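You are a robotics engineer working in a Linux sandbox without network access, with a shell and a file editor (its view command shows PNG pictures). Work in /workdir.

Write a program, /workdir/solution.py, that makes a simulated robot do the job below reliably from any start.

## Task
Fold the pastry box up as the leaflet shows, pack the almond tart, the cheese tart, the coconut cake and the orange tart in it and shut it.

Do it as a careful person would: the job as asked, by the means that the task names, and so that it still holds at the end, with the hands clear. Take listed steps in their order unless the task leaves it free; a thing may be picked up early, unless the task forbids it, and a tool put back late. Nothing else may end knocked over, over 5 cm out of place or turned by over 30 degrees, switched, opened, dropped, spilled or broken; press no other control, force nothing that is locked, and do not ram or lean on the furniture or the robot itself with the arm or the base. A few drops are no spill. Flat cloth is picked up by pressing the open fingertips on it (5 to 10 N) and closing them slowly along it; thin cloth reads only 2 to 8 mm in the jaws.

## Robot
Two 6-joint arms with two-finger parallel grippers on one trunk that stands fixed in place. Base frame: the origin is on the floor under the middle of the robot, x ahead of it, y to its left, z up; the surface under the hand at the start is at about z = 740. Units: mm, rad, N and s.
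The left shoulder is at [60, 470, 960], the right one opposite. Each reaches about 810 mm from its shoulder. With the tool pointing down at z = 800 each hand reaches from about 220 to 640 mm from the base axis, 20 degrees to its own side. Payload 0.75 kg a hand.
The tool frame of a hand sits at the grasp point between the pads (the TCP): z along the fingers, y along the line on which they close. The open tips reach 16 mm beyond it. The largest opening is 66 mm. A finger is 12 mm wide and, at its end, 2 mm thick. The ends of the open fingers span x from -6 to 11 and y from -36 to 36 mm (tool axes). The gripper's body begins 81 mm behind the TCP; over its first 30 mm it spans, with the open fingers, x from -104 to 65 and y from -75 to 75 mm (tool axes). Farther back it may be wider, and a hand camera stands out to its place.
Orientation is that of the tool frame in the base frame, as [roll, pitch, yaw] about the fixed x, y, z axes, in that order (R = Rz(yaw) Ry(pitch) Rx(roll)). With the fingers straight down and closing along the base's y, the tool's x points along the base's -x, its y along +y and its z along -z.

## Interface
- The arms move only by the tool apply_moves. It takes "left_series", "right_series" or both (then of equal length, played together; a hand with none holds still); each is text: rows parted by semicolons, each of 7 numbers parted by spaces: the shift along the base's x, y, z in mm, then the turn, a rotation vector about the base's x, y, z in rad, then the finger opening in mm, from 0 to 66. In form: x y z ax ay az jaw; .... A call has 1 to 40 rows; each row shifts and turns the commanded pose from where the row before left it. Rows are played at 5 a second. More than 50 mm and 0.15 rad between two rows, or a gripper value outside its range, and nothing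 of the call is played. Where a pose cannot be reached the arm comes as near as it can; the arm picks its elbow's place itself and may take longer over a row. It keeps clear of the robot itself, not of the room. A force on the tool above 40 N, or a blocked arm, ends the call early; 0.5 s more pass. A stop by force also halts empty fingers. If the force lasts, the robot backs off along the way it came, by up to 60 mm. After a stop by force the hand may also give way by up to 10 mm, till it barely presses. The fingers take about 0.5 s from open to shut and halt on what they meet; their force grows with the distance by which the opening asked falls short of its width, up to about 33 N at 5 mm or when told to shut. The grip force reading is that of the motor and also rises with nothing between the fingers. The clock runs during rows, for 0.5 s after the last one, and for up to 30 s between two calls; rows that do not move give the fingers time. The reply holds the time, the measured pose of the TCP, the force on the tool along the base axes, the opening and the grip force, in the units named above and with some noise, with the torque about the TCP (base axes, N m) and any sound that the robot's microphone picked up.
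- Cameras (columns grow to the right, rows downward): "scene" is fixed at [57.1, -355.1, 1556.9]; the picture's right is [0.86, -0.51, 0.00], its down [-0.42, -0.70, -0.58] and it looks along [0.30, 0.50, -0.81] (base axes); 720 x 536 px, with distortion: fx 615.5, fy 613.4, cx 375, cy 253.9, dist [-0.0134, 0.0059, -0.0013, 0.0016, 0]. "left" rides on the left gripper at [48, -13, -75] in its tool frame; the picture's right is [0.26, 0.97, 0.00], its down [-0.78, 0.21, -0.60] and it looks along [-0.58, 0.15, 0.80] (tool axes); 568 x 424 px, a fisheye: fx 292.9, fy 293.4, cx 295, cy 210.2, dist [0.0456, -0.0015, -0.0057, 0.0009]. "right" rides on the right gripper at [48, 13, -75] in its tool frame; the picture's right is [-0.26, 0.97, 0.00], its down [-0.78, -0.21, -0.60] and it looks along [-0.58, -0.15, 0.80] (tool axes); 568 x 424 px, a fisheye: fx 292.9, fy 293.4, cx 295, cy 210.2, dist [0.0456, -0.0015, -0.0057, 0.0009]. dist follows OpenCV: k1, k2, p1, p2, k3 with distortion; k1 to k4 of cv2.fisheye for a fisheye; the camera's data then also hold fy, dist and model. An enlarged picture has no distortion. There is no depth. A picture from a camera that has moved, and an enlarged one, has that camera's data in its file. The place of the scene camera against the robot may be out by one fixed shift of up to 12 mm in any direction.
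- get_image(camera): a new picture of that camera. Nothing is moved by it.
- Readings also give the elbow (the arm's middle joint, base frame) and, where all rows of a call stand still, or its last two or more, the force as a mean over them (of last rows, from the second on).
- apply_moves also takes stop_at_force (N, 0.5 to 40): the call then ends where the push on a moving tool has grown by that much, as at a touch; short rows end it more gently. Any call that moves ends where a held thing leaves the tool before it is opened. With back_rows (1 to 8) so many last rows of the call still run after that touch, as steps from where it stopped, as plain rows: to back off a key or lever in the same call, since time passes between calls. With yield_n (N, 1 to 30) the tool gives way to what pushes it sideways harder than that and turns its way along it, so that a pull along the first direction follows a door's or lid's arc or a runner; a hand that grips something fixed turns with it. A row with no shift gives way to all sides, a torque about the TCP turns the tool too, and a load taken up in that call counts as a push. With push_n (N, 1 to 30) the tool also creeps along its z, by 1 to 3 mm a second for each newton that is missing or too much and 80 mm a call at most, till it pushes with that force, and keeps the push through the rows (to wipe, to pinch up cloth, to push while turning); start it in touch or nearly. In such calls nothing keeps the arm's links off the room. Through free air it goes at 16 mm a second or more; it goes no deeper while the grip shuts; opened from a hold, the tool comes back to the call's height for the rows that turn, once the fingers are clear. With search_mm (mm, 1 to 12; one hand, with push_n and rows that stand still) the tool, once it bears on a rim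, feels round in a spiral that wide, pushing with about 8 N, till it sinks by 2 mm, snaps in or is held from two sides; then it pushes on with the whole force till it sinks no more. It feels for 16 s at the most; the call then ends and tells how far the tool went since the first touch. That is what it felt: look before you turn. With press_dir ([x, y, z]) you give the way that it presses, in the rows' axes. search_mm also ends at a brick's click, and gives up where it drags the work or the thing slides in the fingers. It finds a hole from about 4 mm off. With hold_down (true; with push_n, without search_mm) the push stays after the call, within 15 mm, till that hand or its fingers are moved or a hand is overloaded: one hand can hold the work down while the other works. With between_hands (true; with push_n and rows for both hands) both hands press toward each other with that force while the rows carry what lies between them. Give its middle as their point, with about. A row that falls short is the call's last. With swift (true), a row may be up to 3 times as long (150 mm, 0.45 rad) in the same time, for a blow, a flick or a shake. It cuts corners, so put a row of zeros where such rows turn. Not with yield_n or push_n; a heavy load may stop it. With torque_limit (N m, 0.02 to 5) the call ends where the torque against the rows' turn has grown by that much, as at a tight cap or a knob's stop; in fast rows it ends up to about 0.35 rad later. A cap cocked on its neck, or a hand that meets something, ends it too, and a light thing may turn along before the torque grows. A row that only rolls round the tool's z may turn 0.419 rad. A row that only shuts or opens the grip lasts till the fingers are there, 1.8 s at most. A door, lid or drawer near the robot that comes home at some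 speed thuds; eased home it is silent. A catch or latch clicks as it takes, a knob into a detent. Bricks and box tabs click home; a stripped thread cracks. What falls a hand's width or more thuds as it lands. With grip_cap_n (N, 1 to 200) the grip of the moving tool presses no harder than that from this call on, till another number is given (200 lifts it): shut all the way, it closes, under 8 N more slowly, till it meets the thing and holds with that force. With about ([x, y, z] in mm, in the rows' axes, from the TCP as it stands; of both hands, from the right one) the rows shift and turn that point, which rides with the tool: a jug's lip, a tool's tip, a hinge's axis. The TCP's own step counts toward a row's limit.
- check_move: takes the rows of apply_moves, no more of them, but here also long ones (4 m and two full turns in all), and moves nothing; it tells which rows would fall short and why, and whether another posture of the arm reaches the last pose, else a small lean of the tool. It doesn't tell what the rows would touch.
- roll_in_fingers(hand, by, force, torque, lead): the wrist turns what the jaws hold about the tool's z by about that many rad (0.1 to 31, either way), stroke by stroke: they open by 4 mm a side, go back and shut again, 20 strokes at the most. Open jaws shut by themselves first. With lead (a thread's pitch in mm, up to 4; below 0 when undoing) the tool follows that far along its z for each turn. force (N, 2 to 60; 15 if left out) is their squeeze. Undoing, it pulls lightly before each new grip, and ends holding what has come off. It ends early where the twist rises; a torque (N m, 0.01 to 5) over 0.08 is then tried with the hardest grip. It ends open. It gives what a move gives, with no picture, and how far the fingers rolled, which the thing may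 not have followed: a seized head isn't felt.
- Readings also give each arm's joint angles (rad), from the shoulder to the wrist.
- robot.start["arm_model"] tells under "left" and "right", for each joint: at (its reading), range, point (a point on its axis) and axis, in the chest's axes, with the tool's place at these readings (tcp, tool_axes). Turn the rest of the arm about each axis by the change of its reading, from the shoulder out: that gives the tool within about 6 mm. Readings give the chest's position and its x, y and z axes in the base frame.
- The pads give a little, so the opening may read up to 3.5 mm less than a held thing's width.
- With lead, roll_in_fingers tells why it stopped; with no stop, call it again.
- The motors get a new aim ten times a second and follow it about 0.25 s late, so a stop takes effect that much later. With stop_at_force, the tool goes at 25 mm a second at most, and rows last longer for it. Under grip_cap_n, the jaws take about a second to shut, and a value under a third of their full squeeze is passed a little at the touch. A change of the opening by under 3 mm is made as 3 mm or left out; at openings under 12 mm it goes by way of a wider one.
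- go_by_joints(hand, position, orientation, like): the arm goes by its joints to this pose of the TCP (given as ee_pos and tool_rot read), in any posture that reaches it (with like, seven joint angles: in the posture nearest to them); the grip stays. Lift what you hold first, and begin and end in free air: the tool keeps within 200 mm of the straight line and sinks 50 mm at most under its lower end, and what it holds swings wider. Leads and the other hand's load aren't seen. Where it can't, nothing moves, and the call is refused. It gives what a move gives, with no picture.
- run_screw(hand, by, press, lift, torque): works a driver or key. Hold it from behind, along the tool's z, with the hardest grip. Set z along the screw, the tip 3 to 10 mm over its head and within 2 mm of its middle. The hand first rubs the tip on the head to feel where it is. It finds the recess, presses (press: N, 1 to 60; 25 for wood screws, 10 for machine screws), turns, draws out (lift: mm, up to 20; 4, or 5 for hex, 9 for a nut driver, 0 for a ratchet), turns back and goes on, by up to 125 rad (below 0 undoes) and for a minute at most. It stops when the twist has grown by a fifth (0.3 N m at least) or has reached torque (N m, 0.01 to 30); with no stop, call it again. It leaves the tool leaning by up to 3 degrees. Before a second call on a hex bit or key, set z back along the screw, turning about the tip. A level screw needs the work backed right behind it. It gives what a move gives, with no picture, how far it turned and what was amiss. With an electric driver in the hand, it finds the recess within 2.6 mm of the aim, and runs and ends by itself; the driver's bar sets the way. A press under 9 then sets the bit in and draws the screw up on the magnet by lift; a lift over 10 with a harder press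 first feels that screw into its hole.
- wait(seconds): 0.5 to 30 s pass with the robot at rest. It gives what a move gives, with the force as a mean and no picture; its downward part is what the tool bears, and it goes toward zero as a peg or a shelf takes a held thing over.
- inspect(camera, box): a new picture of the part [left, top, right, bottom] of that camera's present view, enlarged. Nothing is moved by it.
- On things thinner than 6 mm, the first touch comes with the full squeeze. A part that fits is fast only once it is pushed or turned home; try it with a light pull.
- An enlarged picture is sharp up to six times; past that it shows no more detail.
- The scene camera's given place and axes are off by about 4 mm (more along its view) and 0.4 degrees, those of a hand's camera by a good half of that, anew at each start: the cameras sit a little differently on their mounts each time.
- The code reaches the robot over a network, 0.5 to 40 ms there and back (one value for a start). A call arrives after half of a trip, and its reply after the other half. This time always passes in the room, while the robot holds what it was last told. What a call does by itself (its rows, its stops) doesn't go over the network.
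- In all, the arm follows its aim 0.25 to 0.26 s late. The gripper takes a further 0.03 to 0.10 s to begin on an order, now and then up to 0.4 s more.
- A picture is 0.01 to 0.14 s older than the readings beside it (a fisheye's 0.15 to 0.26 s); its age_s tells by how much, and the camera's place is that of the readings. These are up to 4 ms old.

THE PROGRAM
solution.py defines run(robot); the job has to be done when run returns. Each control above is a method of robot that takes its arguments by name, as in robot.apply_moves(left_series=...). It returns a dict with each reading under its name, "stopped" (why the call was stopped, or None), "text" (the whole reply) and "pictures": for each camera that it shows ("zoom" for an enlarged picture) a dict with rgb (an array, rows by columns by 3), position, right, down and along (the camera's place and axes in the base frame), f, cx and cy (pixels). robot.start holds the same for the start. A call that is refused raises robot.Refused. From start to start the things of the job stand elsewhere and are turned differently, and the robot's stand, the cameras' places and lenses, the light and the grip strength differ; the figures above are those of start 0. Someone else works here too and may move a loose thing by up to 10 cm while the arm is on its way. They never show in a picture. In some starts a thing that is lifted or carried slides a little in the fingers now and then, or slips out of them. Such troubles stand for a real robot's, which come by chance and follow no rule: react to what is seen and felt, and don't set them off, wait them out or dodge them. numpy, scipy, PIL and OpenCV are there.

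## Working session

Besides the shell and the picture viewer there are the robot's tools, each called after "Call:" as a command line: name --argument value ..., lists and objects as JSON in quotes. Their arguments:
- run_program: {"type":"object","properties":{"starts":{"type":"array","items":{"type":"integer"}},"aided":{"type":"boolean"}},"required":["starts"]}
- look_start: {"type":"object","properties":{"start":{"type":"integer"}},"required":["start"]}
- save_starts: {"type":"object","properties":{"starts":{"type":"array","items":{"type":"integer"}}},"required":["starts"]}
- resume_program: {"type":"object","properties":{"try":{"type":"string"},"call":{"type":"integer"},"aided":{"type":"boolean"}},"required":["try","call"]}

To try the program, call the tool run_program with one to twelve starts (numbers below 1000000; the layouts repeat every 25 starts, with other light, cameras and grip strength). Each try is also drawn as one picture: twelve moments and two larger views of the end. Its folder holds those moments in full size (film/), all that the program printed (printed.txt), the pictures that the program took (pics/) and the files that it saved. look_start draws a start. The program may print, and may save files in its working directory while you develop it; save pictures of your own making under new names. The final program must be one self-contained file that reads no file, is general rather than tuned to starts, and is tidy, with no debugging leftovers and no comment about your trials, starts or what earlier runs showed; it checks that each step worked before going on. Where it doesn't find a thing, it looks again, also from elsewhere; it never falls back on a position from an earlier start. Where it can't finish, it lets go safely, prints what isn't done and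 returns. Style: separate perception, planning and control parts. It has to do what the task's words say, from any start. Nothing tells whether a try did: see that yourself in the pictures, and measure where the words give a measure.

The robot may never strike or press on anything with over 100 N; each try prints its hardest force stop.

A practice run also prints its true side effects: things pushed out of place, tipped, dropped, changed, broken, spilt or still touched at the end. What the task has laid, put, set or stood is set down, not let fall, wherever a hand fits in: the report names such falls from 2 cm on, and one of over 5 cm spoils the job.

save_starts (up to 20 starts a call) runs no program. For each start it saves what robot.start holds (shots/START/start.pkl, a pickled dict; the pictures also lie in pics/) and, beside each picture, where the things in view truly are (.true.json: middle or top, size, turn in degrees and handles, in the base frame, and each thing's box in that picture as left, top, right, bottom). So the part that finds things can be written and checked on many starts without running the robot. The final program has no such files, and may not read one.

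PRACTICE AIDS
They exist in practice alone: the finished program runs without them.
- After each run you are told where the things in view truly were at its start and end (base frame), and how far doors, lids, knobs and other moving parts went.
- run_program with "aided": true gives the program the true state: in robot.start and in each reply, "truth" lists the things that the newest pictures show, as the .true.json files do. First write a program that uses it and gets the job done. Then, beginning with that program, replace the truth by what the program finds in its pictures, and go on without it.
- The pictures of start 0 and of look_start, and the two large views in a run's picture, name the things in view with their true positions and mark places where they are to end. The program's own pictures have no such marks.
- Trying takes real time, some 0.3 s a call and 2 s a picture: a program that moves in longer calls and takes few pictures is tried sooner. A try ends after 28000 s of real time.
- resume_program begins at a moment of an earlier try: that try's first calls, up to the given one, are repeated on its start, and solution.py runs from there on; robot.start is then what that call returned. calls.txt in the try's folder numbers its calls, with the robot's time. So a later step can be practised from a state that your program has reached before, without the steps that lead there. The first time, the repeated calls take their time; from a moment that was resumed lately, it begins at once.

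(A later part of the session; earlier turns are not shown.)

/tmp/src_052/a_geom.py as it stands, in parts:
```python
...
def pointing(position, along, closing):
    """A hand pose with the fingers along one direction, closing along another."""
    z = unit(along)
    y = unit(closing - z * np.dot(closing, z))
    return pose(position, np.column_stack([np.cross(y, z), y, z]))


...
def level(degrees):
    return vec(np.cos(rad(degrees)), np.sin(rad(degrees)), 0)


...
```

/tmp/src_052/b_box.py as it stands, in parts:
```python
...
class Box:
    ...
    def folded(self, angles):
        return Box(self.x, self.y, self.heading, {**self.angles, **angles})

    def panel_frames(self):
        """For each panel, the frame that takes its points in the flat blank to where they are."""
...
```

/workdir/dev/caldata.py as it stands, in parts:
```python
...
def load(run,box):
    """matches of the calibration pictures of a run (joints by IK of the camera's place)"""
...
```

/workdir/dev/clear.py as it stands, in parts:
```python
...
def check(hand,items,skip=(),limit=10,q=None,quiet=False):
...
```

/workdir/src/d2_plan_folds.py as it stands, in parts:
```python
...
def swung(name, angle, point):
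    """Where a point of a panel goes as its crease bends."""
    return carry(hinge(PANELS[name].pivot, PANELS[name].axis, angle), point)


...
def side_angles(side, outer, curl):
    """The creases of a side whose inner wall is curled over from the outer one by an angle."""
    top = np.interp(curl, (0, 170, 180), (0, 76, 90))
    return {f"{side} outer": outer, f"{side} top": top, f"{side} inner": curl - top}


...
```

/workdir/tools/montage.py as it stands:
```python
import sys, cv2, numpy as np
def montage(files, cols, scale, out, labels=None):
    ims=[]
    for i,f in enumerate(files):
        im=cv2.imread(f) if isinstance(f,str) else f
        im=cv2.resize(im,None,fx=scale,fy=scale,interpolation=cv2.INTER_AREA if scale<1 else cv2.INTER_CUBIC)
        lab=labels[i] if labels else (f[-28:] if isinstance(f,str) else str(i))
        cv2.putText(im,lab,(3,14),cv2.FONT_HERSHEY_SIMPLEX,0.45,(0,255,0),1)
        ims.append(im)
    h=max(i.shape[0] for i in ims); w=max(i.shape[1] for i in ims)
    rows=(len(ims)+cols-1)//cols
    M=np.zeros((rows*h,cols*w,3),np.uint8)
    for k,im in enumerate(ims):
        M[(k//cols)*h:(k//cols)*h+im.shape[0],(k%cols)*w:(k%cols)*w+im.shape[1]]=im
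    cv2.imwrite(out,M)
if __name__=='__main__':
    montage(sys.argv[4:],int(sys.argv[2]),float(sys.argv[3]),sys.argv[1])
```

```bash
cd /workdir; cat src/f2_job.py; cat solution.py
```

```text
# ---------------------------------------------------------------------------
# The job
# ---------------------------------------------------------------------------

CREASE_TIME = 11


class Job(Worker):

    def expect(self, name, low, high=180):
        if not low <= self.box.angles[name] <= high:
            raise Failed(f"the {name} stands at {self.box.angles[name]:.0f} degrees")

    def prise(self, name, point):
        """Raise a flat panel by the friction of a fingertip on its edge; it stays a little raised."""
        above, near, down, *arc, away = prising(self.box, name, point)
        toward_holder = unit((self.right.tip - down)[:3, 3] * (1, 1, 0))
        force = 7.5 * unit(toward_holder - np.sign(point[1]) * self.box.frame[:3, 1])
        self.travel("left", above, then=[near])
        self.rig.move("left", [down], 40)
        self.rig.move("left", [self.left.bearing(arc[0], force - 3 * EZ)], 40)
        self.rig.move("left", [self.left.bearing(tip, force) for tip in arc[1:]], 200)
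        self.rig.move("left", [away])

    def raise_ear(self, wall):
        ear = f"left {wall} ear"
        if self.box.angles[ear] < 14:
            self.prise(ear, (92 * END[wall], EAR_EDGE))
            self.look({ear: (0, 70)}, {ear: 25})
        self.expect(ear, 14)

    def take_ear(self, grip):
        self.travel("left", drawn_back(grip, 55), 56)
        self.rig.move("left", [grip], 100)
        self.rig.move("left", [25, 15, 8, 3], 100)
        self.pinch()

    def bring_blank(self):
        """Slide the flat blank to where there is room to fold it."""
        with self.held_down():
            self.raise_ear("back")
            _, grip, _, there = carrying(self.box, BACK_WALL_PLACE)
            self.take_ear(grip)
        self.box = self.box.at(*BACK_WALL_PLACE)
        self.rig.move("left", [there], 90)
        self.rig.move("left", [15, 35, 56, drawn_back(there, 55)])
        self.look()

    def raise_wall(self, wall):
        """Take a wall by its left ear and fold it up."""
        ear = f"left {wall} ear"
        with self.held_down():
            self.raise_ear(wall)
            self.take_ear(wall_grip(self.box, wall))
        way = [wall_grip(self.box, wall, *angles) for angles in ((20, 48), (45, 35), (70, 15), (90, 0), (115, -8), (134, -12))]
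        self.rig.move("left", way)
        self.rig.wait(5)
        self.rig.move("left", [way[-2], way[-3], wall_grip(self.box, wall, 78, 3)])
        if wall == "front":
            self.box = self.box.at(*LEFT_SIDE_PLACE)
        rest = wall_grip(self.box, wall, 78, 3)
        self.rig.move("left", [rest, 30, drawn_back(rest, 70)], 100)
        self.look({wall: (0, 100), ear: (-21, 45)}, {wall: 70, ear: 3, "lid": self.box.angles["lid"] or 2, f"right {wall} ear": -1})
        self.expect(wall, 50)

    def bring_forward(self):
        """Slide the box away from the robot by its back ear, to make room before its front wall."""
        angles = self.box.angles["back"], self.box.angles["left back ear"]
        grip = wall_grip(self.box, "back", *angles)
        self.travel("left", drawn_back(grip, 55), 30)
        self.rig.move("left", [grip], 100)
        self.pinch()
        self.box = self.box.at(*FRONT_WALL_PLACE)
        there = wall_grip(self.box, "back", *angles)
        self.rig.move("left", [there, 30, drawn_back(there, 55)], 80)
        self.look({"left back ear": (-30, 30)})

    def square_wall(self, wall):
        """Press a raised wall so far over that it springs back to square."""
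        start = self.box.angles[wall] - 20
        first = wall_push(self.box, wall, start)
        aside = self.box.frame[:3, :3] @ (vec(25, 200, 15) if wall == "back" else vec(0, 0, 35))
        with self.held_down():
            self.travel("left", shifted(first, aside), 0, then=[first])
            self.rig.move("left", [wall_push(self.box, wall, angle) for angle in np.linspace(start, 142, 7)[1:]], 90)
            for angle in range(150, 167, 3):
                self.rig.move("left", [wall_push(self.box, wall, angle)], 40)
                self.rig.wait(1)
                reached = min(np.arange(120, 165, 0.5), key=lambda a: abs(wall_push(self.box, wall, a) - self.left.tip)[2, 3])
                note(self, "reached", reached)
                if reached > 153.5 or np.linalg.norm(self.left.force) > 27:
                    break
            self.rig.wait(CREASE_TIME - 2)
            self.rig.move("left", [wall_push(self.box, wall, angle) for angle in (135, 120, 105)], 80)
            self.rig.move("left", [wall_push(self.box, wall, angle) for angle in (90, 72)], 25)
            self.rig.move("left", [first, shifted(first, aside)], 200)
        ears = {f"{side} {wall} ear": (-30, 30) for side in SIGN}
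        self.look({wall: (60, 100), **ears, **({"lid": (-6, 30)} if wall == "back" else {})}, {wall: 87})
        self.expect(wall, 83)

    def fold_back_ear(self, side):
        ear = f"{side} back ear"
        start = self.box.angles[ear] - 22
        way = [ear_push(self.box, side, angle) for angle in np.linspace(start, 146, 9)]
        self.travel("left", drawn_back(way[0], 70), 0, then=way[:1])
        for part in (way[1:4], way[4:6], way[6:8], way[8:]):
            self.rig.move("left", part, 100)
            self.rig.correct("left", SIDEWAYS_JOINTS)
        self.rig.wait(CREASE_TIME)
        clear = ear_push(self.box, side, 65)
        self.rig.move("left", [ear_push(self.box, side, 120), ear_push(self.box, side, 92), clear, drawn_back(clear, 80)])
        self.box = self.box.folded({ear: 90})

    def fold_front_ear(self, side):
        ear = f"{side} front ear"
        way = [ear_grip(self.box, side, angle) for angle in np.linspace(self.box.angles[ear], 152, 9)]
        self.travel("left", drawn_back(way[0], 55), 30)
        self.rig.move("left", [way[0]], 100)
        self.pinch()
        self.rig.move("left", way[1:])
        self.rig.wait(CREASE_TIME)
        rest = ear_grip(self.box, side, 91)
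        self.rig.move("left", [ear_grip(self.box, side, 130), ear_grip(self.box, side, 110), rest, 22, drawn_back(rest, 60)])
        self.box = self.box.folded({ear: 90})

    def fold_ears(self, side):
        with self.held_down(by_front=side == "right"):
            self.fold_back_ear(side)
            self.fold_front_ear(side)
        self.look({f"{side} {wall} ear": (0, 120) for wall in END})

    def balance_lid(self):
        """Set the lid a little forward, so that its weight no longer pulls the back wall over."""
        lean = 88 - self.box.angles["back"] - self.box.angles["lid"]
        if lean > 4.5:
            start = lid_push(self.box, -2 * lean - 12)
            aside = 100 * self.box.frame[:3, 1]
            self.travel("left", shifted(start, aside), 0, then=[start])
            way = [lid_push(self.box, angle) for angle in (0, 10, min(2 + 2.3 * lean, 24), 8, -8)]
            self.rig.move("left", [*way, shifted(way[-1], aside)], 100)

    def curl_side(self, side):
        """Take a side by its free edge, which rises as the box is tipped back, and break its three creases in.

        Of the two that lie close together, a push makes the first give and a pull the second.
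        Only if they then share the fold do the tabs both clear the floor and reach their slots.
        """
        def grip(*angles):
            return side_grip(self.box, side, *angles)

        self.travel("left", under_side(self.box, side, -22, 30), then=[under_side(self.box, side, -16, 6)])
        self.rig.move("right", [self.right.joints_for(front_grip(self.box)), front_grip(self.box, 8.5)], 80)
        self.rig.move("left", [under_side(self.box, side, 4, 5), under_side(self.box, side, 16, 9)], 50)
        self.press_down(front_grip(self.box))
        self.follow_holder()
        self.rig.move("left", [grip(30, 22)], 60)
        self.rig.move("left", [50, 35, 20, 10, 3])
        self.pinch()
        outward = side_frame(self.box, side)[:3, 1]
        for outer, curl, pull in ((31, 24, -7), (33, 48, -7), (34, 76, -6), (20, 88, 4), (12, 108, 5), (32, 80, 0), (56, 58, 0)):
            self.rig.move("left", [self.left.bearing(grip(outer, curl), pull * unit(outward + np.tan(rad(outer)) * EZ))])
            self.follow_holder()
        rest = grip(24, 56)
        self.rig.move("left", [rest, 30, drawn_back(rest, 50)])
        self.box = self.box.folded(side_angles(side, 24, 56))

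    def roll_side(self, side):
        """Roll a side up, over its ears and down until its tabs meet the floor."""
        self.follow_holder()
        first, jaw = rolling(self.box, side, 22, 50, 14)
        self.travel("left", shifted(first, 35 * side_frame(self.box, side)[:3, 1]), jaw, then=[first])
        for part in (((34, 60), (47, 66), (60, 72)), ((74, 80), (85, 90)), ((88, 104), (88, 120)), ((88, 140), (89, 160))):
            self.rig.move("left", [rolling(self.box, side, *angles) for angles in part], 60)
            self.rig.correct("left", SIDEWAYS_JOINTS)
            self.follow_holder()

    def lock_side(self, side):
        """Pinch a rolled side and ease the grip, so that its tabs click into the floor; then press it home."""
        clicks, height = self.rig.clicks, self.left.tip[2, 3] - TABLE
        for lift in (2, 6, 10):
            self.rig.move("left", [(over_wall(self.box, side, height + lift), 0), 0, 0], 30)
            if self.left.opening < 12:
                break
        for drop, grip in ((1, 5), (4, 3), (7, 3)):
            self.rig.move("left", [over_wall(self.box, side, height - drop), 0], 20, grip)
            if self.rig.clicks > clicks:
                break
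        self.rig.move("left", [20, 40, over_wall(self.box, side, RIM + 25)])
        if self.rig.clicks == clicks:
            raise Failed(f"the tabs of the {side} side have not clicked")
        self.box = self.box.folded(side_angles(side, 90, 180))
        self.follow_holder()
        ridge = over_wall(self.box, side, RIM) @ pose((0, -2, 0))
        self.rig.move("left", [(shifted(ridge, 10 * EZ), 0)])
        self.rig.settle("left")
        self.rig.move("left", [ridge, self.left.bearing(ridge, -12 * EZ)], 30)
        self.rig.move("left", [shifted(ridge, 50 * EZ)])

    def fold_side(self, side):
        with self.held_down(by_front=True):
            if side == "left":
                self.balance_lid()
            self.curl_side(side)
            self.roll_side(side)
            self.lock_side(side)
        self.look()

    def turn_round(self):
        """Turn the box by its finished side, so that the other one comes to the left hand."""
        self.travel("left", over_wall(self.box, "left", RIM + 30), 40)
        self.rig.move("left", [over_wall(self.box, "left", 30)], 100)
        self.pinch()
        places = np.linspace(self.box.place, RIGHT_SIDE_PLACE - vec(0, 0, 360), 13)
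        self.rig.move("left", [over_wall(self.box.at(*place), "left", 31) for place in places], 100)
        self.box = self.box.at(*RIGHT_SIDE_PLACE)
        self.rig.move("left", [40, over_wall(self.box, "left", RIM + 30)])
        self.look()

    def steps(self):
        return [
            ("finding the flat box", self.calibrate),
            ("bringing the blank into reach", self.bring_blank),
            ("raising the back wall", lambda: self.raise_wall("back")),
            ("squaring the back wall", lambda: self.square_wall("back")),
            ("making room for the front wall", self.bring_forward),
            ("raising the front wall", lambda: self.raise_wall("front")),
            ("squaring the front wall", lambda: self.square_wall("front")),
            ("folding the left ears", lambda: self.fold_ears("left")),
            ("folding the left side", lambda: self.fold_side("left")),
            ("turning the box round", self.turn_round),
            ("folding the right ears", lambda: self.fold_ears("right")),
            ("folding the right side", lambda: self.fold_side("right")),
        ]
import sys; sys.path.insert(0,'/workdir/dev')
from harness import *
@guarded
def run(robot):
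    job=drive(robot,'054',11)
```

```bash
cd /workdir; cat dev/harness.py dev/dry.py dev/clear.py dev/lay.py tools/last.sh tools/sub.py tools/py; ls runs | tail -8
```

```text
"""dev harness: loads src/*.py into one namespace, wraps robot for logging, truth and checkpoints"""
import glob,pickle,os,sys,time,copy,traceback
for _f in sorted(glob.glob((os.environ.get('SRC') or '/workdir/src')+'/*.py')): exec(compile(open(_f).read(),_f,'exec'),globals())
np.set_printoptions(precision=1,suppress=True,linewidth=200)
SHORT={'front wall':'F','back wall':'B','lid':'lid','tuck flap':'tuck','left front ear':'LF','right front ear':'RF','left back ear':'LB','right back ear':'RB','left outer wall':'Lo','left wall top':'Lt','left inner wall':'Li','right outer wall':'Ro','right wall top':'Rt','right inner wall':'Ri','left lid wing':'Lw','right lid wing':'Rw'}
LONG={'F':'front','B':'back','lid':'lid','tuck':'tuck','LF':'left front ear','RF':'right front ear','LB':'left back ear','RB':'right back ear','Lo':'left outer','Lt':'left top','Li':'left inner','Ro':'right outer','Rt':'right top','Ri':'right inner','Lw':'left wing','Rw':'right wing'}
Arm.command_known=True; Arm.grip=200; Rig.clicks=0
DEV={'verbose':0,'job':None,'shown':{}}
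class Spy:
    def __init__(s,robot,n=0):
        s.r=robot; s.start=robot.start; s.Refused=robot.Refused; s.n=n; s.T={}; s.fresh=set(); s.note(robot.start)
    def note(s,r):
        if 'truth' in r:
            s.fresh=set()
            for t in r['truth']: k=t['name'].replace('pastry box ',''); k=SHORT.get(k,k); s.T[k]=t; s.fresh.add(k)
    def __getattr__(s,name):
        if name.startswith('__'): raise AttributeError(name)
        def f(**kw):
            r=getattr(s.r,name)(**kw); s.n+=1; s.note(r); s.last=r
            if name in('apply_moves','go_by_joints','wait'):
                extra=[l[:170] for l in r['text'].split('\n') if not l.startswith(('time','left_','right_','chest','stop','left joints','right joints')) or re.search('click|thud|sound|heard',l)]
                if r['stopped'] or extra: print('  call',s.n,'NOTE',str(r['stopped'])[:90],extra)
            return r
        return f
    def changes(s):
        b=s.T.get('pastry box')
        if not b: return ''
        now={'box':(*[int(x) for x in b['centre']],int(b['yaw']+90),int(b['tilt'])),**{k:s.T[k]['now'] for k in LONG if k in s.T}}; old=DEV['shown']
        ch={k:v for k,v in now.items() if np.abs(np.subtract(v,old.get(k,0))).max()>1.2}; old.update(ch)
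        return ' '.join('%s=%s'%(k,str(v).replace(' ','')) for k,v in ch.items())
def note(job,*a): print('   ',job.rig.robot.n,*a)
def state(rig,hand,tag=''):
    a=rig.arms[hand]; B=DEV['job'].box.frame; f=lambda v: ' '.join('%.0f'%x for x in v)
    print(' ',rig.robot.n,tag+hand[0],'[%s] e[%s] F%.0f j%.1f'%(f(carry(inverse(B),a.tip[:3,3])),f(B[:3,:3].T@(a.tip-a.aim)[:3,3]),np.linalg.norm(a.force),a.opening),rig.robot.changes())
def wrapm(cls,name,after):
    old=getattr(cls,name)
    def f(self,*a,**k):
        r=old(self,*a,**k); after(self,r,*a,**k); return r
    setattr(cls,name,f)
def _moved(rig,r,hand,*a,**k):
    if DEV['verbose'] and sys._getframe(2).f_code.co_name not in('travel','held_down'): state(rig,hand)
wrapm(Rig,'move',_moved)
wrapm(Rig,'wait',lambda rig,r,s: DEV['verbose'] and s>.6 and state(rig,'left','wait '))
_follow=follow_box
def follow_box(views,box,unsure):
    t=time.time(); b,a=_follow(views,box,unsure); job=DEV['job']
    if job and '/runs/' in os.getcwd():
        s=job.rig.robot; T=s.T; tb=T.get('pastry box')
        print(' ',s.n,'LOOK %.2f'%a,vec(*b.place),vec(*tb['centre'][:2],tb['yaw']+90) if tb else '',' '.join('%s=%.0f%s'%(k,b.angles[n],'(%.0f)'%T[k]['now'] if k in T and abs(T[k]['now']-b.angles[n])>1.5 else '') for k,n in LONG.items() if abs(b.angles[n])>1.5 or k in T and abs(T[k]['now'])>2),'%.1fs'%(time.time()-t))
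        vs=[copy.copy(v) for v in views]
        for v in vs: v.maps={}; v.rgb=v.rgb.astype(np.uint8); v.shade=v.shade.astype(np.float16)
        pickle.dump((vs,box,unsure,b,dict(T)),open('look_%03d.pkl'%s.n,'wb'))
    return b,a
def loadlook(f):
    vs,*r=pickle.load(open(f,'rb'))
    for v in vs: v.shade=v.shade.astype(np.float32); v.rgb=v.rgb.astype(np.float32)
    return (vs,*r)
def snap(job,X=(0,0,40),half=150):
    p=job.scene; c=np.array([p['right'],p['down'],p['along']])@(carry(job.box.frame,X)-p['position']); u,v=p['f']*c[0]/c[2]+p['cx'],p['f']*c[1]/c[2]+p['cy']; h=half*p['f']/c[2]
    job.rig.robot.inspect(camera='scene',box=[int(x) for x in (max(0,u-h*4/3),max(0,v-h),min(719,u+h*4/3),min(535,v+h))])
def checkpoint(job,name):
    r=job.rig.robot; job.rig.robot=None; pickle.dump((job,r.n,r.T),open('ck_%s.pkl'%name,'wb')); job.rig.robot=r; print('== ck',name,'call',r.n,'t',job.rig.time)
def restore(robot,run,name):
    job,n,T=pickle.load(open(glob.glob('/workdir/runs/%s*/ck_%s.pkl'%(run,name))[0],'rb')); s=Spy(robot,n); s.T={**T,**s.T}
    job.rig.robot=s; DEV['job']=job; return job
def guarded(f):
    def run(robot):
        try: f(robot)
        except Exception: print(''.join(l for l in traceback.format_exc().splitlines(True) if '^^' not in l and 'harness.py' not in l and 'r=old' not in l)[-700:])
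        print(' '*3000)
    return run
def drive(robot,run=None,first=0,last=99,verbose=1):
    """run steps first..last-1, from checkpoint `first` of a run"""
    if run: job=restore(robot,run,first)
    else: job=DEV['job']=Job(Spy(robot)); job.scene={k:v for k,v in robot.start['pictures']['scene'].items() if k!='rgb'}
    for i,(name,step) in list(enumerate(job.steps()))[first:last]:
        DEV['verbose']=verbose and i>=verbose; print('##',i,name); step(); checkpoint(job,i+1)
    DEV['verbose']=1
    return job
sys.path.insert(0,'/workdir/tools')
def overlay(view,box,k=1):
    v=cv2.resize(view.rgb[:,:,::-1].astype(np.uint8),None,fx=k,fy=k).copy()
    for a in view.project(edges_in_sight(view,box).placed(box)[0]):
        if np.abs(a).max()<3000: cv2.circle(v,tuple(np.rint((a+.5)*k-.5).astype(int).tolist()),1,(255,0,0) if view.blind[view.cells(a)] else (0,0,255),-1)
    return v
"""kinematic dry run: dry.py [-v] [first step] layouts..."""
from clear import *
import harness as H
LAY=[(307,180,0),(311,190,37),(382,119,27),(356,138,15),(392,252,34),(391,218,27),(324,266,0),(371,314,-32),(317,289,18),(392,125,28),(317,126,20),(394,248,11),(370,218,23),(298,160,-5),(307,248,-31),(331,312,-3),(320,123,7),(325,208,-16),(337,141,-26),(340,333,-27),(355,163,15),(354,265,-25),(344,112,-22),(303,73,-10),(327,240,31)]
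V={'on':False}
class DryRig(Rig):
    def __init__(s):
        s.arms={h:Arm(h) for h in HANDS}; s.time=0; s.clicks=0; s.robot=s; s.n=0
        for h,a in s.arms.items(): a.goal=a.read=PARKED[h]; a.force=np.zeros(3)
    def reset(s,*a): pass
    def wait(s,t): s.time+=t
    def move(s,hand,steps,speed=150,grip=200,**k):
        a=s.arms[hand]; sm=a.sample(steps,speed); s.time+=len(sm)/5+.5; s.n+=1; s.clicks+=1
        qs=np.array([q for q,j in sm]); who=sys._getframe(1).f_code.co_name
        st=min(stand_gaps(arm_points(hand,q,j)).min() for q,j in sm); warn=''
        if st<12: warn+=' STAND %.0f'%st
        if not all(within_range(q,.075) for q in qs): warn+=' NEARLIMIT'
        if np.abs(qs[:,4]).min()<rad(10): warn+=' SINGULAR'
        o=s.arms[OTHER[hand]]; from scipy.spatial import cKDTree; T=cKDTree(arm_points(o.hand,o.goal,o.jaw)); d=min(T.query(arm_points(hand,q,j))[0].min() for q,j in sm)
        if d<45: warn+=' ARMS %.0f'%d
        if V['on']:
            c=min(clearance(hand,q,j,s.job.box) for q,j in sm)[1]
            print('  ',who,hand[0],len(sm),deg(qs[-1]).round().astype(int),c[:90],warn)
        elif warn: print('  ',who,hand[0],deg(qs[-1]).round().astype(int),warn)
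        a.goal=a.read=sm[-1][0]; a.jaw=sm[-1][1]; a.opening=max(a.jaw,2)
class DryJob(Job):
    def __init__(s,lay):
        s.rig=DryRig(); s.rig.job=s; s.left,s.right=s.rig.arms.values(); s.box=Box(*lay)
    def view_from(s,hand,tip): s.travel(hand,tip); s.rig.time+=.5
H.follow_box=lambda views,box,unsure:(box,1)
H.note=lambda *a:None
if __name__=='__main__':
    a=sys.argv[1:]; first=int(a[0]); 
    for l in [int(x) for x in a[1:]] or range(25):
        job=DryJob(LAY[l]); print('layout',l)
        try:
            for i,(name,step) in list(enumerate(job.steps()))[1:(2 if first<0 else 99)]:
                V['on']=0<first<=i
                if V['on']: print('##',i,name,'t=%.0f'%job.rig.time)
                step()
        except Failed as e: print('FAILED',name,e,[f.name for f in traceback.extract_tb(e.__traceback__)][2:])
    print('t',job.rig.time)
"""offline clearance checks"""
from harness import *
OBST=NAMES+['table','stand']; NF=2*len(FINGER)
def clearance(hand,q,jaw,box,skip=(),limit=10):
    g=gaps(arm_points(hand,q,jaw),box); out=[]
    for n,row in zip(OBST,g):
        if n not in skip: out.append((row[:NF].min(),'f/'+n))
        i=NF+row[NF:].argmin(); b=HAND_BODY[hand]
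        k='fore' if i-NF>=len(b) else 'd405' if b[i-NF,0]<-40 else 'cube' if b[i-NF,0]>25 and b[i-NF,2]>-110 else 'rail' if b[i-NF,2]>=-113 else 'body'
        out.append((row[i],k+'/'+n))
    out.sort(); return out[0][0],' '.join('%s %.0f'%(n,d) for d,n in out if d<limit)
def check(hand,items,skip=(),limit=10,q=None,quiet=False):
    worst=99
    for tag,tip,jaw,box in items:
        try: q=backward(hand,tip,q)
        except Unreachable:
            if not quiet: print(tag,'unreachable')
            worst=-99; continue
        d,s=clearance(hand,q,jaw,box,skip,limit); ok=within_range(q,0.1); worst=min(worst,d if ok else -50)
        if not quiet: print(tag,deg(q).round().astype(int),'' if ok else 'LIMIT',s)
    return worst
def optimise(hand,stages,make,grid,skip=(),cap=15,bend=14,w=0.03):
    """stages: list of args; make(stage,params)->(tip,jaw,box) or None; DP over params"""
    import itertools
    P=list(itertools.product(*grid)); layers=[]
    for st in stages:
        L=[]
        for p in P:
            m=make(st,p)
            if m is None: continue
            try: q=backward(hand,m[0])
            except Unreachable: continue
            if not within_range(q,.15) or q[4]<rad(bend): continue
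            d,s=clearance(hand,q,m[1],m[2],skip,cap)
            if d>-1: L.append((p,q,min(d,cap),s))
        if not L: print('none at',st); return
        layers.append(L)
    cost=np.array([(cap-l[2])**2/10 for l in layers[0]]); back=[]
    for A,B in zip(layers,layers[1:]):
        qa,qb=deg([l[1] for l in A]),deg([l[1] for l in B]); c=cost[:,None]+w*((qa[:,None]-qb)**2).sum(2)/20
        back.append(c.argmin(0)); cost=c.min(0)+np.array([(cap-l[2])**2/10 for l in B])
    i=cost.argmin(); idx=[i]
    for b in back[::-1]: i=b[i]; idx.append(i)
    for st,L,i in zip(stages,layers,idx[::-1]): print(st,L[i][0],deg(L[i][1]).round().astype(int),L[i][3])
"""true layouts: tray, pastries per layout"""
from harness import *
import json
PN=['almond tart','cheese tart','coconut cake','orange tart']
def layout(n):
    T={}
    for f in glob.glob('/workdir/shots/%d/pics/*.true.json'%n):
        for t in json.load(open(f))['things']: T[t['name']]=t
    return T
def tray_corners(T):
    P=np.array([T[k]['centre'] for k in PN]); c=P.mean(0); a,b=unit(P[1]-P[0]),unit(P[2]-P[0])
    return np.array([c+i*100*a+j*110*b for i,j in((1,1),(1,-1),(-1,-1),(-1,1))])
if __name__=='__main__':
    for n in range(25):
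        T=layout(n); C=tray_corners(T); o=np.argsort(-C[:,1]); print(n,C.mean(0)[:2].round(),C[o[0],:2].round(),C[o[1],:2].round(),[k for k in T if not k.startswith('pastry box') and k not in PN])
#!/bin/bash
# usage: last.sh [glob] [cols] [scale]  -> prints log of the newest run, montage to /tmp/m1.png
R=${RUN:-$(ls -d /workdir/runs/* | tail -1)}; echo $R; cut -c1-230 $R/printed.txt | grep -v '^ *$'
F=$(ls $R/pics/*${1:-zoom}*.png 2>/dev/null | grep -v /000_); [ -n "$F" ] && python3 /workdir/tools/montage.py /tmp/m1.png ${2:-3} ${3:-0.6} $F; true
"""helpers for editing src: rep(file, old, new), fn(file, name, new_source)"""
import re,glob
def path(f): return glob.glob('/workdir/src/%s*.py'%f)[0] if '/' not in f else '/workdir/'+f
def rep(f,a,b):
    p=path(f); s=open(p).read(); assert s.count(a)==1,(f,a,s.count(a)); open(p,'w').write(s.replace(a,b))
def fn(f,src,name=None,before=None):
    """replace (or add) the def/class that src defines; empty src with name deletes"""
    p=path(f); L=open(p).read().split('\n'); src=src.strip('\n')
    name=name or re.search(r'(?:def|class) (\w+)',src).group(1)
    find=lambda n:[i for i,l in enumerate(L) if re.match(r'\s*(def|class) %s\b'%n,l) and (not src or len(l)-len(l.lstrip())==len(src)-len(src.lstrip()))]
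    gap=['']*(1 if src.startswith(' ') else 2); hit=find(name)
    if not hit:
        if before:
            i=find(before)[0]; i-=L[i-1].strip().startswith('@'); L[i:i]=src.split('\n')+gap
        else:
            while L and not L[-1]: L.pop()
            L+=gap+src.split('\n')+['']
    else:
        i=hit[0]; ind=len(L[i])-len(L[i].lstrip()); j=i+1
        while j<len(L) and (not L[j].strip() or len(L[j])-len(L[j].lstrip())>ind): j+=1
        if src:
            while not L[j-1].strip(): j-=1
        i-=L[i-1].strip().startswith('@'); L[i:j]=src.split('\n') if src else []
    open(p,'w').write('\n'.join(L))
#!/bin/bash
PYTHONPATH=$PYTHONPATH:/workdir/dev:/workdir/tools exec python3 "$@"
051_start3
052_start3
053_start3
054_start3
055_start3
056_start3
057_start3
058_start3
```

```bash
cd /workdir; ls runs/058_start3 runs/058_start3/pics runs/058_start3/film | head -60; ls pics | head -30; cat runs/058_start3/printed.txt | cut -c1-200 | grep -v '^ *$' | tail -45
```

```text
runs/058_start3:
calls.txt
ck_12.pkl
film
film.png
look_334.pkl
pics
printed.txt
solution.py

runs/058_start3/film:
00_604s.png
01_604s.png
02_636s.png
03_636s.png
04_636s.png
05_636s.png
06_671s.png
07_671s.png
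08_671s.png
09_671s.png
10_672s.png
11_672s.png

runs/058_start3/pics:
346_left.json
346_left.png
387_left.json
387_left.png
391_left.json
391_left.png
## 11 folding the right side
  294 r [-68 40 46] e[-0 2 -0] F10 j2.5 box=(362,200,742,163,0) F=90.7 B=88.9 lid=4.4 LF=89.6 RF=88.2 LB=89.6 RB=85.4 Lo=89.6 Lt=93.6 Li=85.7 Rw=-1.4
  295 r [-67 42 45] e[-4 -25 53] F23 j2.5 box=(361,198,742,163,0)
  297 r [-58 37 64] e[1 -1 -1] F28 j2.5 box=(360,205,753,164,8)
  298 l [-20 -184 27] e[2 -7 -2] F15 j66.0 box=(362,202,753,164,8) Ro=1.6
  299 r [-70 42 44] e[-7 -25 53] F27 j2.5 box=(363,197,742,164,0) Ro=7.2 Rt=3.6 Ri=3.1
  300 l [-19 -172 56] e[3 -2 -3] F10 j65.8 Ro=15.7 Rt=8.3 Ri=7.4
  301 l [-21 -172 59] e[1 -3 -1] F8 j4.0 Ro=30.0 Rt=9.6
  302 l [-21 -171 60] e[1 -2 0] F4 j2.1 Ri=10.8
  303 l [-22 -166 65] e[-1 -26 3] F16 j1.9 Ro=34.3 Rt=11.1 Ri=9.3
  304 l [-22 -145 75] e[-3 -26 6] F15 j2.9 Ro=35.9 Rt=38.2
  305 l [-15 -124 66] e[-2 -19 3] F15 j2.9 box=(358,190,741,167,0) Ro=29.8 Rt=76.5 Ri=6.6
  306 l [-21 -144 59] e[5 24 -2] F11 j3.1 box=(361,191,742,165,0) Ro=19.1 Rt=68.6 Ri=14.3
  307 l [-24 -143 49] e[4 26 -2] F10 j3.6 box=(363,192,742,164,0) Ro=11.8 Rt=63.2 Ri=37.6
  308 l [-21 -135 67] e[1 2 -1] F16 j2.1 box=(361,192,742,164,0) Ro=28.7 Rt=55.7 Ri=25.7
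  309 l [-21 -117 83] e[1 -1 -3] F10 j1.9 Ro=49.7 Rt=44.9 Ri=18.7
  310 l [-19 -170 108] e[3 -3 -2] F8 j30.1 Ro=20.7 Rt=36.7 Ri=15.7
  312 l [-7 -127 62] e[1 -5 -1] F14 j65.8 Ro=45.0 Rt=58.8 Ri=23.3
  313 l [-8 -80 55] e[0 -2 2] F12 j55.4 RB=88.7 Ro=78.8 Rt=61.9 Ri=26.0
  314 l [-6 -70 44] e[2 3 3] F5 j46.9 RF=90.0 RB=90.0 Ro=90.4 Rt=79.9 Ri=29.9
  315 l [-6 -80 18] e[2 1 2] F8 j28.5 Rt=98.7 Ri=59.9
  316 l [-5 -87 21] e[3 3 0] F16 j8.5 Rt=70.0 Ri=110.1
  317 l [-5 -88 20] e[3 2 2] F10 j9.3 Rt=75.2 Ri=105.0
  call 318 NOTE None ['heard: click, click']
  318 l [-5 -87 17] e[3 3 2] F8 j9.9 Rt=80.2 Ri=100.2
  319 l [-6 -93 90] e[2 -3 1] F8 j39.8 
  320 l [-5 -91 74] e[3 -3 -0] F6 j0.0 
  321 l [-3 -91 70] e[5 -3 -4] F10 j0.0 
  322 l [-5 -88 72] e[3 0 -2] F10 j0.0 
  323 l [-8 -87 74] e[-0 1 -0] F10 j0.0 
  324 l [-9 -86 63] e[-8 3 8] F16 j0.0 
  325 l [-12 -84 116] e[-4 4 2] F7 j0.0 
  334 LOOK 0.81 [363.7 200.9 164.5] [365. 203. 164.] F=89 B=87(90) lid=8(4) LF=87(90) RF=65(90) LB=91(90) RB=84(90) Lo=86(90) Lt=84(94) Li=95(86) Ro=90 Rt=89(80) Ri=90(99) 0.4s
== ck 12 call 334 t 672.2
```

View /workdir/runs/058_start3/film/11_672s.png

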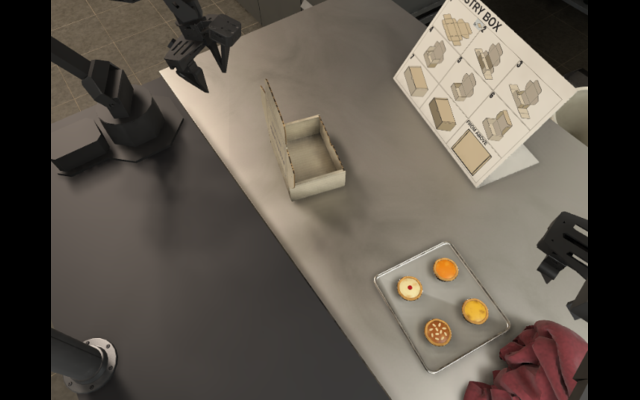

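```bash
cd /workdir; ls start0/pics; python3 - <<'E'
import json
d=json.load(open('shots/3/pics/000_scene.true.json'))
for t in d['things']: print(json.dumps(t)[:420])
print([k for k in d if k!='things'])
E
```

```text
000_left.json
000_left.png
000_right.json
000_right.png
000_scene.json
000_scene.png
{"name": "pastry box", "centre": [356.0, 138.0, 741.0], "size": [186.0, 133.0, 3.0], "yaw": -75.0, "tilt": 0, "foot_top_z": [740.0, 743.0], "box": [296, 198, 421, 299]}
{"name": "almond tart", "centre": [341.0, -297.0, 755.0], "size": [52.0, 52.0, 22.0], "yaw": 82.0, "tilt": 0, "foot_top_z": [744.0, 765.0], "box": [500, 426, 537, 464]}
{"name": "pastry box inside", "top": [360.0, 139.0, 743.0], "size": [142.0, 106.0], "yaw": -75.0}
{"name": "cheese tart", "centre": [430.0, -310.0, 755.0], "size": [52.0, 52.0, 22.0], "yaw": 122.0, "tilt": 0, "foot_top_z": [744.0, 765.0], "box": [550, 400, 587, 436]}
{"name": "coconut cake", "centre": [355.0, -198.0, 755.0], "size": [52.0, 52.0, 22.0], "yaw": 162.0, "tilt": 0, "foot_top_z": [744.0, 765.0], "box": [464, 370, 499, 403]}
{"name": "orange tart", "centre": [444.0, -211.0, 755.0], "size": [52.0, 52.0, 22.0], "yaw": -158.0, "tilt": 0, "foot_top_z": [744.0, 765.0], "box": [512, 345, 547, 378]}
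{"name": "small baking tray", "centre": [392.0, -254.0, 745.0], "size": [200.0, 220.0, 10.0], "yaw": -8.0, "tilt": 0, "foot_top_z": [740.0, 750.0], "box": [433, 323, 611, 502]}
{"name": "red staff t-shirt", "centre": [438.0, -487.0, 784.0], "corners": [[509.0, -396.0, 743.0], [290.0, -423.0, 747.0], [336.0, -571.0, 742.0], [513.0, -551.0, 801.0]], "top_z": 884.0, "own_corners": [[429.0, -393.0, 744.0], [457.0, -497.0, 742.0], [308.0, -406.0, 752.0], [497.0, -417.0, 741.0]], "lies_open": 0.12, "neck": [405.0, -598.0, 745.0], "box": [553, 441, 757, 538]}
{"name": "pastry box right front ear", "centre": [293.0, -3.0, 741.0], "handles": [[303.0, -25.0, 741.0]], "moves": "turns", "axis": [-0.97, -0.25, 0.0], "pivot": [284.0, 26.0, 741.0], "now": -0.0, "shut_open": [90.0, 0.0], "box": [349, 299, 398, 337]}
{"name": "pastry box front wall", "centre": [262.0, 113.0, 741.0], "moves": "turns", "axis": [-0.25, 0.97, 0.0], "pivot": [291.0, 121.0, 741.0], "now": 0.0, "shut_open": [90.0, 0.0], "box": [273, 242, 372, 323]}
{"name": "pastry box right outer wall", "centre": [387.0, 18.0, 741.0], "moves": "turns", "axis": [-0.97, -0.25, 0.0], "pivot": [379.0, 47.0, 741.0], "now": 0.0, "shut_open": [90.0, 0.0], "box": [373, 250, 448, 320]}
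{"name": "pastry box right wall top", "centre": [396.0, -15.0, 741.0], "moves": "turns", "axis": [-0.97, -0.25, 0.0], "pivot": [395.0, -12.0, 741.0], "now": 0.0, "shut_open": [90.0, 0.0], "box": [402, 268, 450, 321]}
{"name": "pastry box right inner wall", "centre": [404.0, -47.0, 741.0], "handles": [[410.0, -69.0, 741.0]], "moves": "turns", "axis": [-0.97, -0.25, 0.0], "pivot": [396.0, -18.0, 741.0], "now": 0.0, "shut_open": [90.0, 0.0], "box": [406, 271, 477, 340]}
{"name": "pastry box right back ear", "centre": [479.0, 46.0, 741.0], "handles": [[481.0, 21.0, 741.0]], "moves": "turns", "axis": [-0.97, -0.25, 0.0], "pivot": [473.0, 75.0, 741.0], "now": 0.0, "shut_open": [90.0, 0.0], "box": [420, 228, 460, 265]}
{"name": "pastry box left front ear", "centre": [233.0, 229.0, 741.0], "handles": [[230.0, 254.0, 741.0]], "moves": "turns", "axis": [0.97, 0.25, 0.0], "pivot": [238.0, 200.0, 741.0], "now": -0.0, "shut_open": [90.0, 0.0], "box": [256, 227, 296, 262]}
{"name": "pastry box back wall", "centre": [450.0, 162.0, 741.0], "moves": "turns", "axis": [0.25, -0.97, 0.0], "pivot": [420.0, 154.0, 741.0], "now": -0.0, "shut_open": [90.0, 0.0], "box": [345, 191, 439, 249]}
['time_s']
```

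```bash
cd /workdir; python3 - <<'E'
import json
d=json.load(open('shots/3/pics/000_scene.true.json'))
for t in d['things']:
    if any(k in t['name'] for k in('lid','tuck','wing','leaflet')): print(json.dumps(t)[:420])
import glob
T={}
for f in glob.glob('shots/0/pics/*.true.json'):
    for t in json.load(open(f))['things']: T[t['name']]=t
for k,t in T.items():
    if any(x in k for x in('lid','tuck','wing','leaflet')): print(json.dumps(t)[:420])
print(list(T))
E
ls pics | head; ls shots/0/pics; grep -l . runs/00[3-9]*/pics/*zoom*.json | head
```

```text
{"name": "pastry box lid", "centre": [500.0, 181.0, 741.0], "moves": "turns", "axis": [0.01, -1.0, 0.0], "pivot": [435.0, 181.0, 741.0], "now": 0.0, "shut_open": [90.0, 0.0], "box": [217, 107, 368, 223]}
{"name": "pastry box right lid wing", "centre": [502.0, 77.0, 741.0], "handles": [[517.0, 55.0, 741.0]], "moves": "turns", "axis": [-1.0, -0.01, 0.0], "pivot": [498.0, 99.0, 741.0], "now": 0.0, "shut_open": [90.0, 0.0], "box": [189, 108, 227, 198]}
{"name": "pastry box left lid wing", "centre": [501.0, 286.0, 741.0], "handles": [[515.0, 307.0, 741.0]], "moves": "turns", "axis": [1.0, 0.01, 0.0], "pivot": [497.0, 263.0, 741.0], "now": 0.0, "shut_open": [90.0, 0.0], "box": [337, 137, 388, 219]}
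['pastry box', 'almond tart', 'pastry box inside', 'cheese tart', 'coconut cake', 'orange tart', 'pastry box back wall', 'pastry box right back ear', 'pastry box lid', 'pastry box right outer wall', 'pastry box left back ear', 'pastry box right lid wing', 'pastry box right wall top', 'pastry box left outer wall', 'pastry box left lid wing', 'pastry box front wall']
000_left.json
000_left.png
000_left.true.json
000_right.json
000_right.png
000_right.true.json
000_scene.json
000_scene.png
000_scene.true.json
runs/003_start3/pics/001_zoom.json
runs/003_start3/pics/002_zoom.json
runs/003_start3/pics/003_zoom.json
runs/003_start3/pics/004_zoom.json
runs/003_start3/pics/005_zoom.json
runs/003_start3/pics/006_zoom.json
runs/003_start3/pics/007_zoom.json
runs/003_start3/pics/008_zoom.json
runs/003_start3/pics/009_zoom.json
runs/003_start3/pics/011_zoom.json
```

```bash
cd /workdir; python3 tools/montage.py /tmp/m1.png 3 0.55 runs/003_start3/pics/00[1-6]_zoom.png
```

```text
(no output)
```

View /tmp/m1.png

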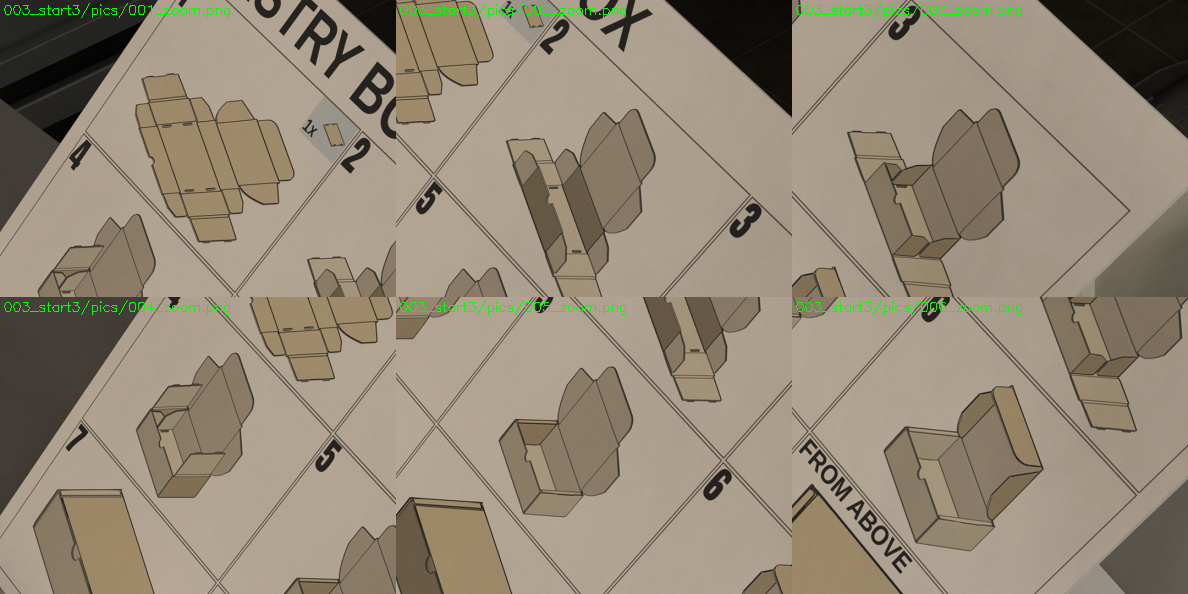

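```bash
cd /workdir
cat > /tmp/t1.py <<'E'
from clear import *
def tuck_grip(box, side, slant=20,flip=1):
    s=SIGN[side]
    return box.panel_frames()["tuck"] @ pointing((TUCK_X+33, s*54, CARD/2), -level(s*(90-slant)), flip*s*EZ)
def wing_push(box, side, angle, slant=35,flip=1):
    s=SIGN[side]
    point=swung(f"{side} wing", angle, (222, s*(WING_Y+36), 0))
    jaw=np.interp(angle,(90,150),(50,point[2]))
    return box.panel_frames()["lid"] @ pointing(point-EZ*jaw/2, -level(s*(90-slant)), flip*s*EZ), jaw
A={"front":90,"back":90,"lid":0,**{f"{s} {w} ear":90 for s in SIGN for w in END},**side_angles("left",90,180),**side_angles("right",90,180)}
b=Box(*RIGHT_SIDE_PLACE,A)
for hand,side in(("left","right"),("right","left")):
  for flip in (1,-1):
    print(hand,'flip',flip)
    for sl in (20,35):
        print(' tuck slant',sl)
        bb=[b.folded({"tuck":t,"lid":l,"left wing":90,"right wing":90}) for l,t in((0,0),(0,50),(0,95),(-25,95),(-25,50))]
        check(hand,[('  ',tuck_grip(x,side,sl,flip),2,x) for x in bb],skip=('tuck',))
    print(' wing')
    check(hand,[('  %d'%a,*wing_push(b,side,a,35,flip),b.folded({side+" wing":max(a,0)})) for a in(-40,0,45,90,120,150)])
E
tools/py /tmp/t1.py
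```

```text
left flip 1
 tuck slant 20
   [  2   7 128  65  86  43]  
   [  5  23 112  61  99  91]  
   [  6  37 106  65 110 128]  f/right wing 2
   [  4  26 121  59 101 100]  f/right wing 2
   [  1   9 131  60  91  62]  
 tuck slant 35
   [  6   0 126  55  78  55]  
   [  9  24 102  51 103  97]  
   [ 10  43  94  59 119 130]  f/right wing 4
   [  9  28 111  50 106 104]  f/right wing 4
   [  7   5 126  50  87  73]  
 wing
  -40 [ -7   5 137  50  76  36]  
  0 [ -7   8 132  50  77  37]  f/right wing -1
  45 [ -3  11 127  52  76  40]  f/right wing -1
  90 [  2  12 127  55  74  42]  f/right wing -1
  120 [  5  11 128  57  72  43]  f/right wing -1 f/lid 8 f/tuck 10
  150 [  7  10 129  59  70  44]  f/right wing -1 f/lid -0 f/tuck 0
left flip -1
 tuck slant 20
   [   2    6  128   65   86 -136]  
   [  5  23 111  61 100 -88]  
   [  6  38 105  65 110 -52]  f/right wing 1
   [  4  26 120  59 101 -80]  f/right wing 1
   [   2    9  131   60   91 -117]  
 tuck slant 35
   [   7   -1  126   56   78 -124]  
   [ 10  24 101  51 103 -82]  
   [ 10  44  93  59 119 -50]  f/right wing 2
   [  9  28 110  51 107 -75]  f/right wing 2
   [   7    4  125   50   88 -107]  
 wing
  -40 [  -6    4  137   51   76 -143]  
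  0 [  -6    7  132   50   77 -142]  f/right wing -1
  45 [  -3   10  127   52   76 -139]  f/right wing -1
  90 [   2   11  127   56   74 -137]  f/right wing -1
  120 [   5   10  127   58   72 -136]  f/right wing -1 f/lid 8
  150 [   8   10  128   59   70 -136]  f/right wing -1 f/lid -0 f/tuck -0
right flip 1
 tuck slant 20
   [ 70  31  89 166  10  13]  
   [ 61  37  87 123  33  97]  
   [ 58  46  86 135  54 126]  f/left wing 2
   [ 65  41  90 137  41 103]  f/left wing 2
   [ 72  33  90 147  18  55]  
 tuck slant 35
   [ 71  31  78   7  16 171] LIMIT 
   [ 57  39  75  85  41 133]  
   [ 53  53  72 115  64 142]  f/left wing 4
   [ 60  44  79 106  47 129]  f/left wing 4
   [ 69  33  80  61  20 139]  
 wing
  -40 [  77   28   98 -112    3  -66]  
  0 [  74   27  101 -167    3  -12]  f/left wing -1
  45 [  70   28   98 -241    3   59] LIMIT f/left wing -1
  90 [  69   32   91 -302    4  120] LIMIT f/left wing -1
  120 [  69   35   85 -325    6  143] LIMIT f/left wing -1 f/lid 8 f/tuck 10
  150 [  69   37   81 -336    7  154] LIMIT f/left wing -1 f/tuck -0 f/lid -0
right flip -1
 tuck slant 20
   [  70   31   88  165    9 -166]  
   [ 60  37  86 122  33 -81]  
   [ 57  47  85 134  54 -53]  f/left wing 1
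   [ 65  41  89 136  41 -76]  f/left wing 1
   [  71   33   89  145   17 -123]  
 tuck slant 35
   [71 32 76  7 17 -8]  
   [ 57  40  74  83  41 -46]  
   [ 53  54  71 114  64 -37]  f/left wing 2
   [ 60  44  78 105  48 -50]  f/left wing 2
   [ 69  34  78  59  20 -38]  
 wing
  -40 [ 77  28  97 -95   3  97]  
  0 [  74   27  100 -160    2  160]  f/left wing -1
  45 [ 70  28  97 -82  -2  81]  f/left wing -1
  90 [  69   32   90 -133   -4  130]  f/left wing -1
  120 [  69   35   84 -150   -6  148]  f/left wing -1 f/lid 8
  150 [  70   38   80 -159   -8  157]  f/left wing -1 f/lid 0 f/tuck 0
```

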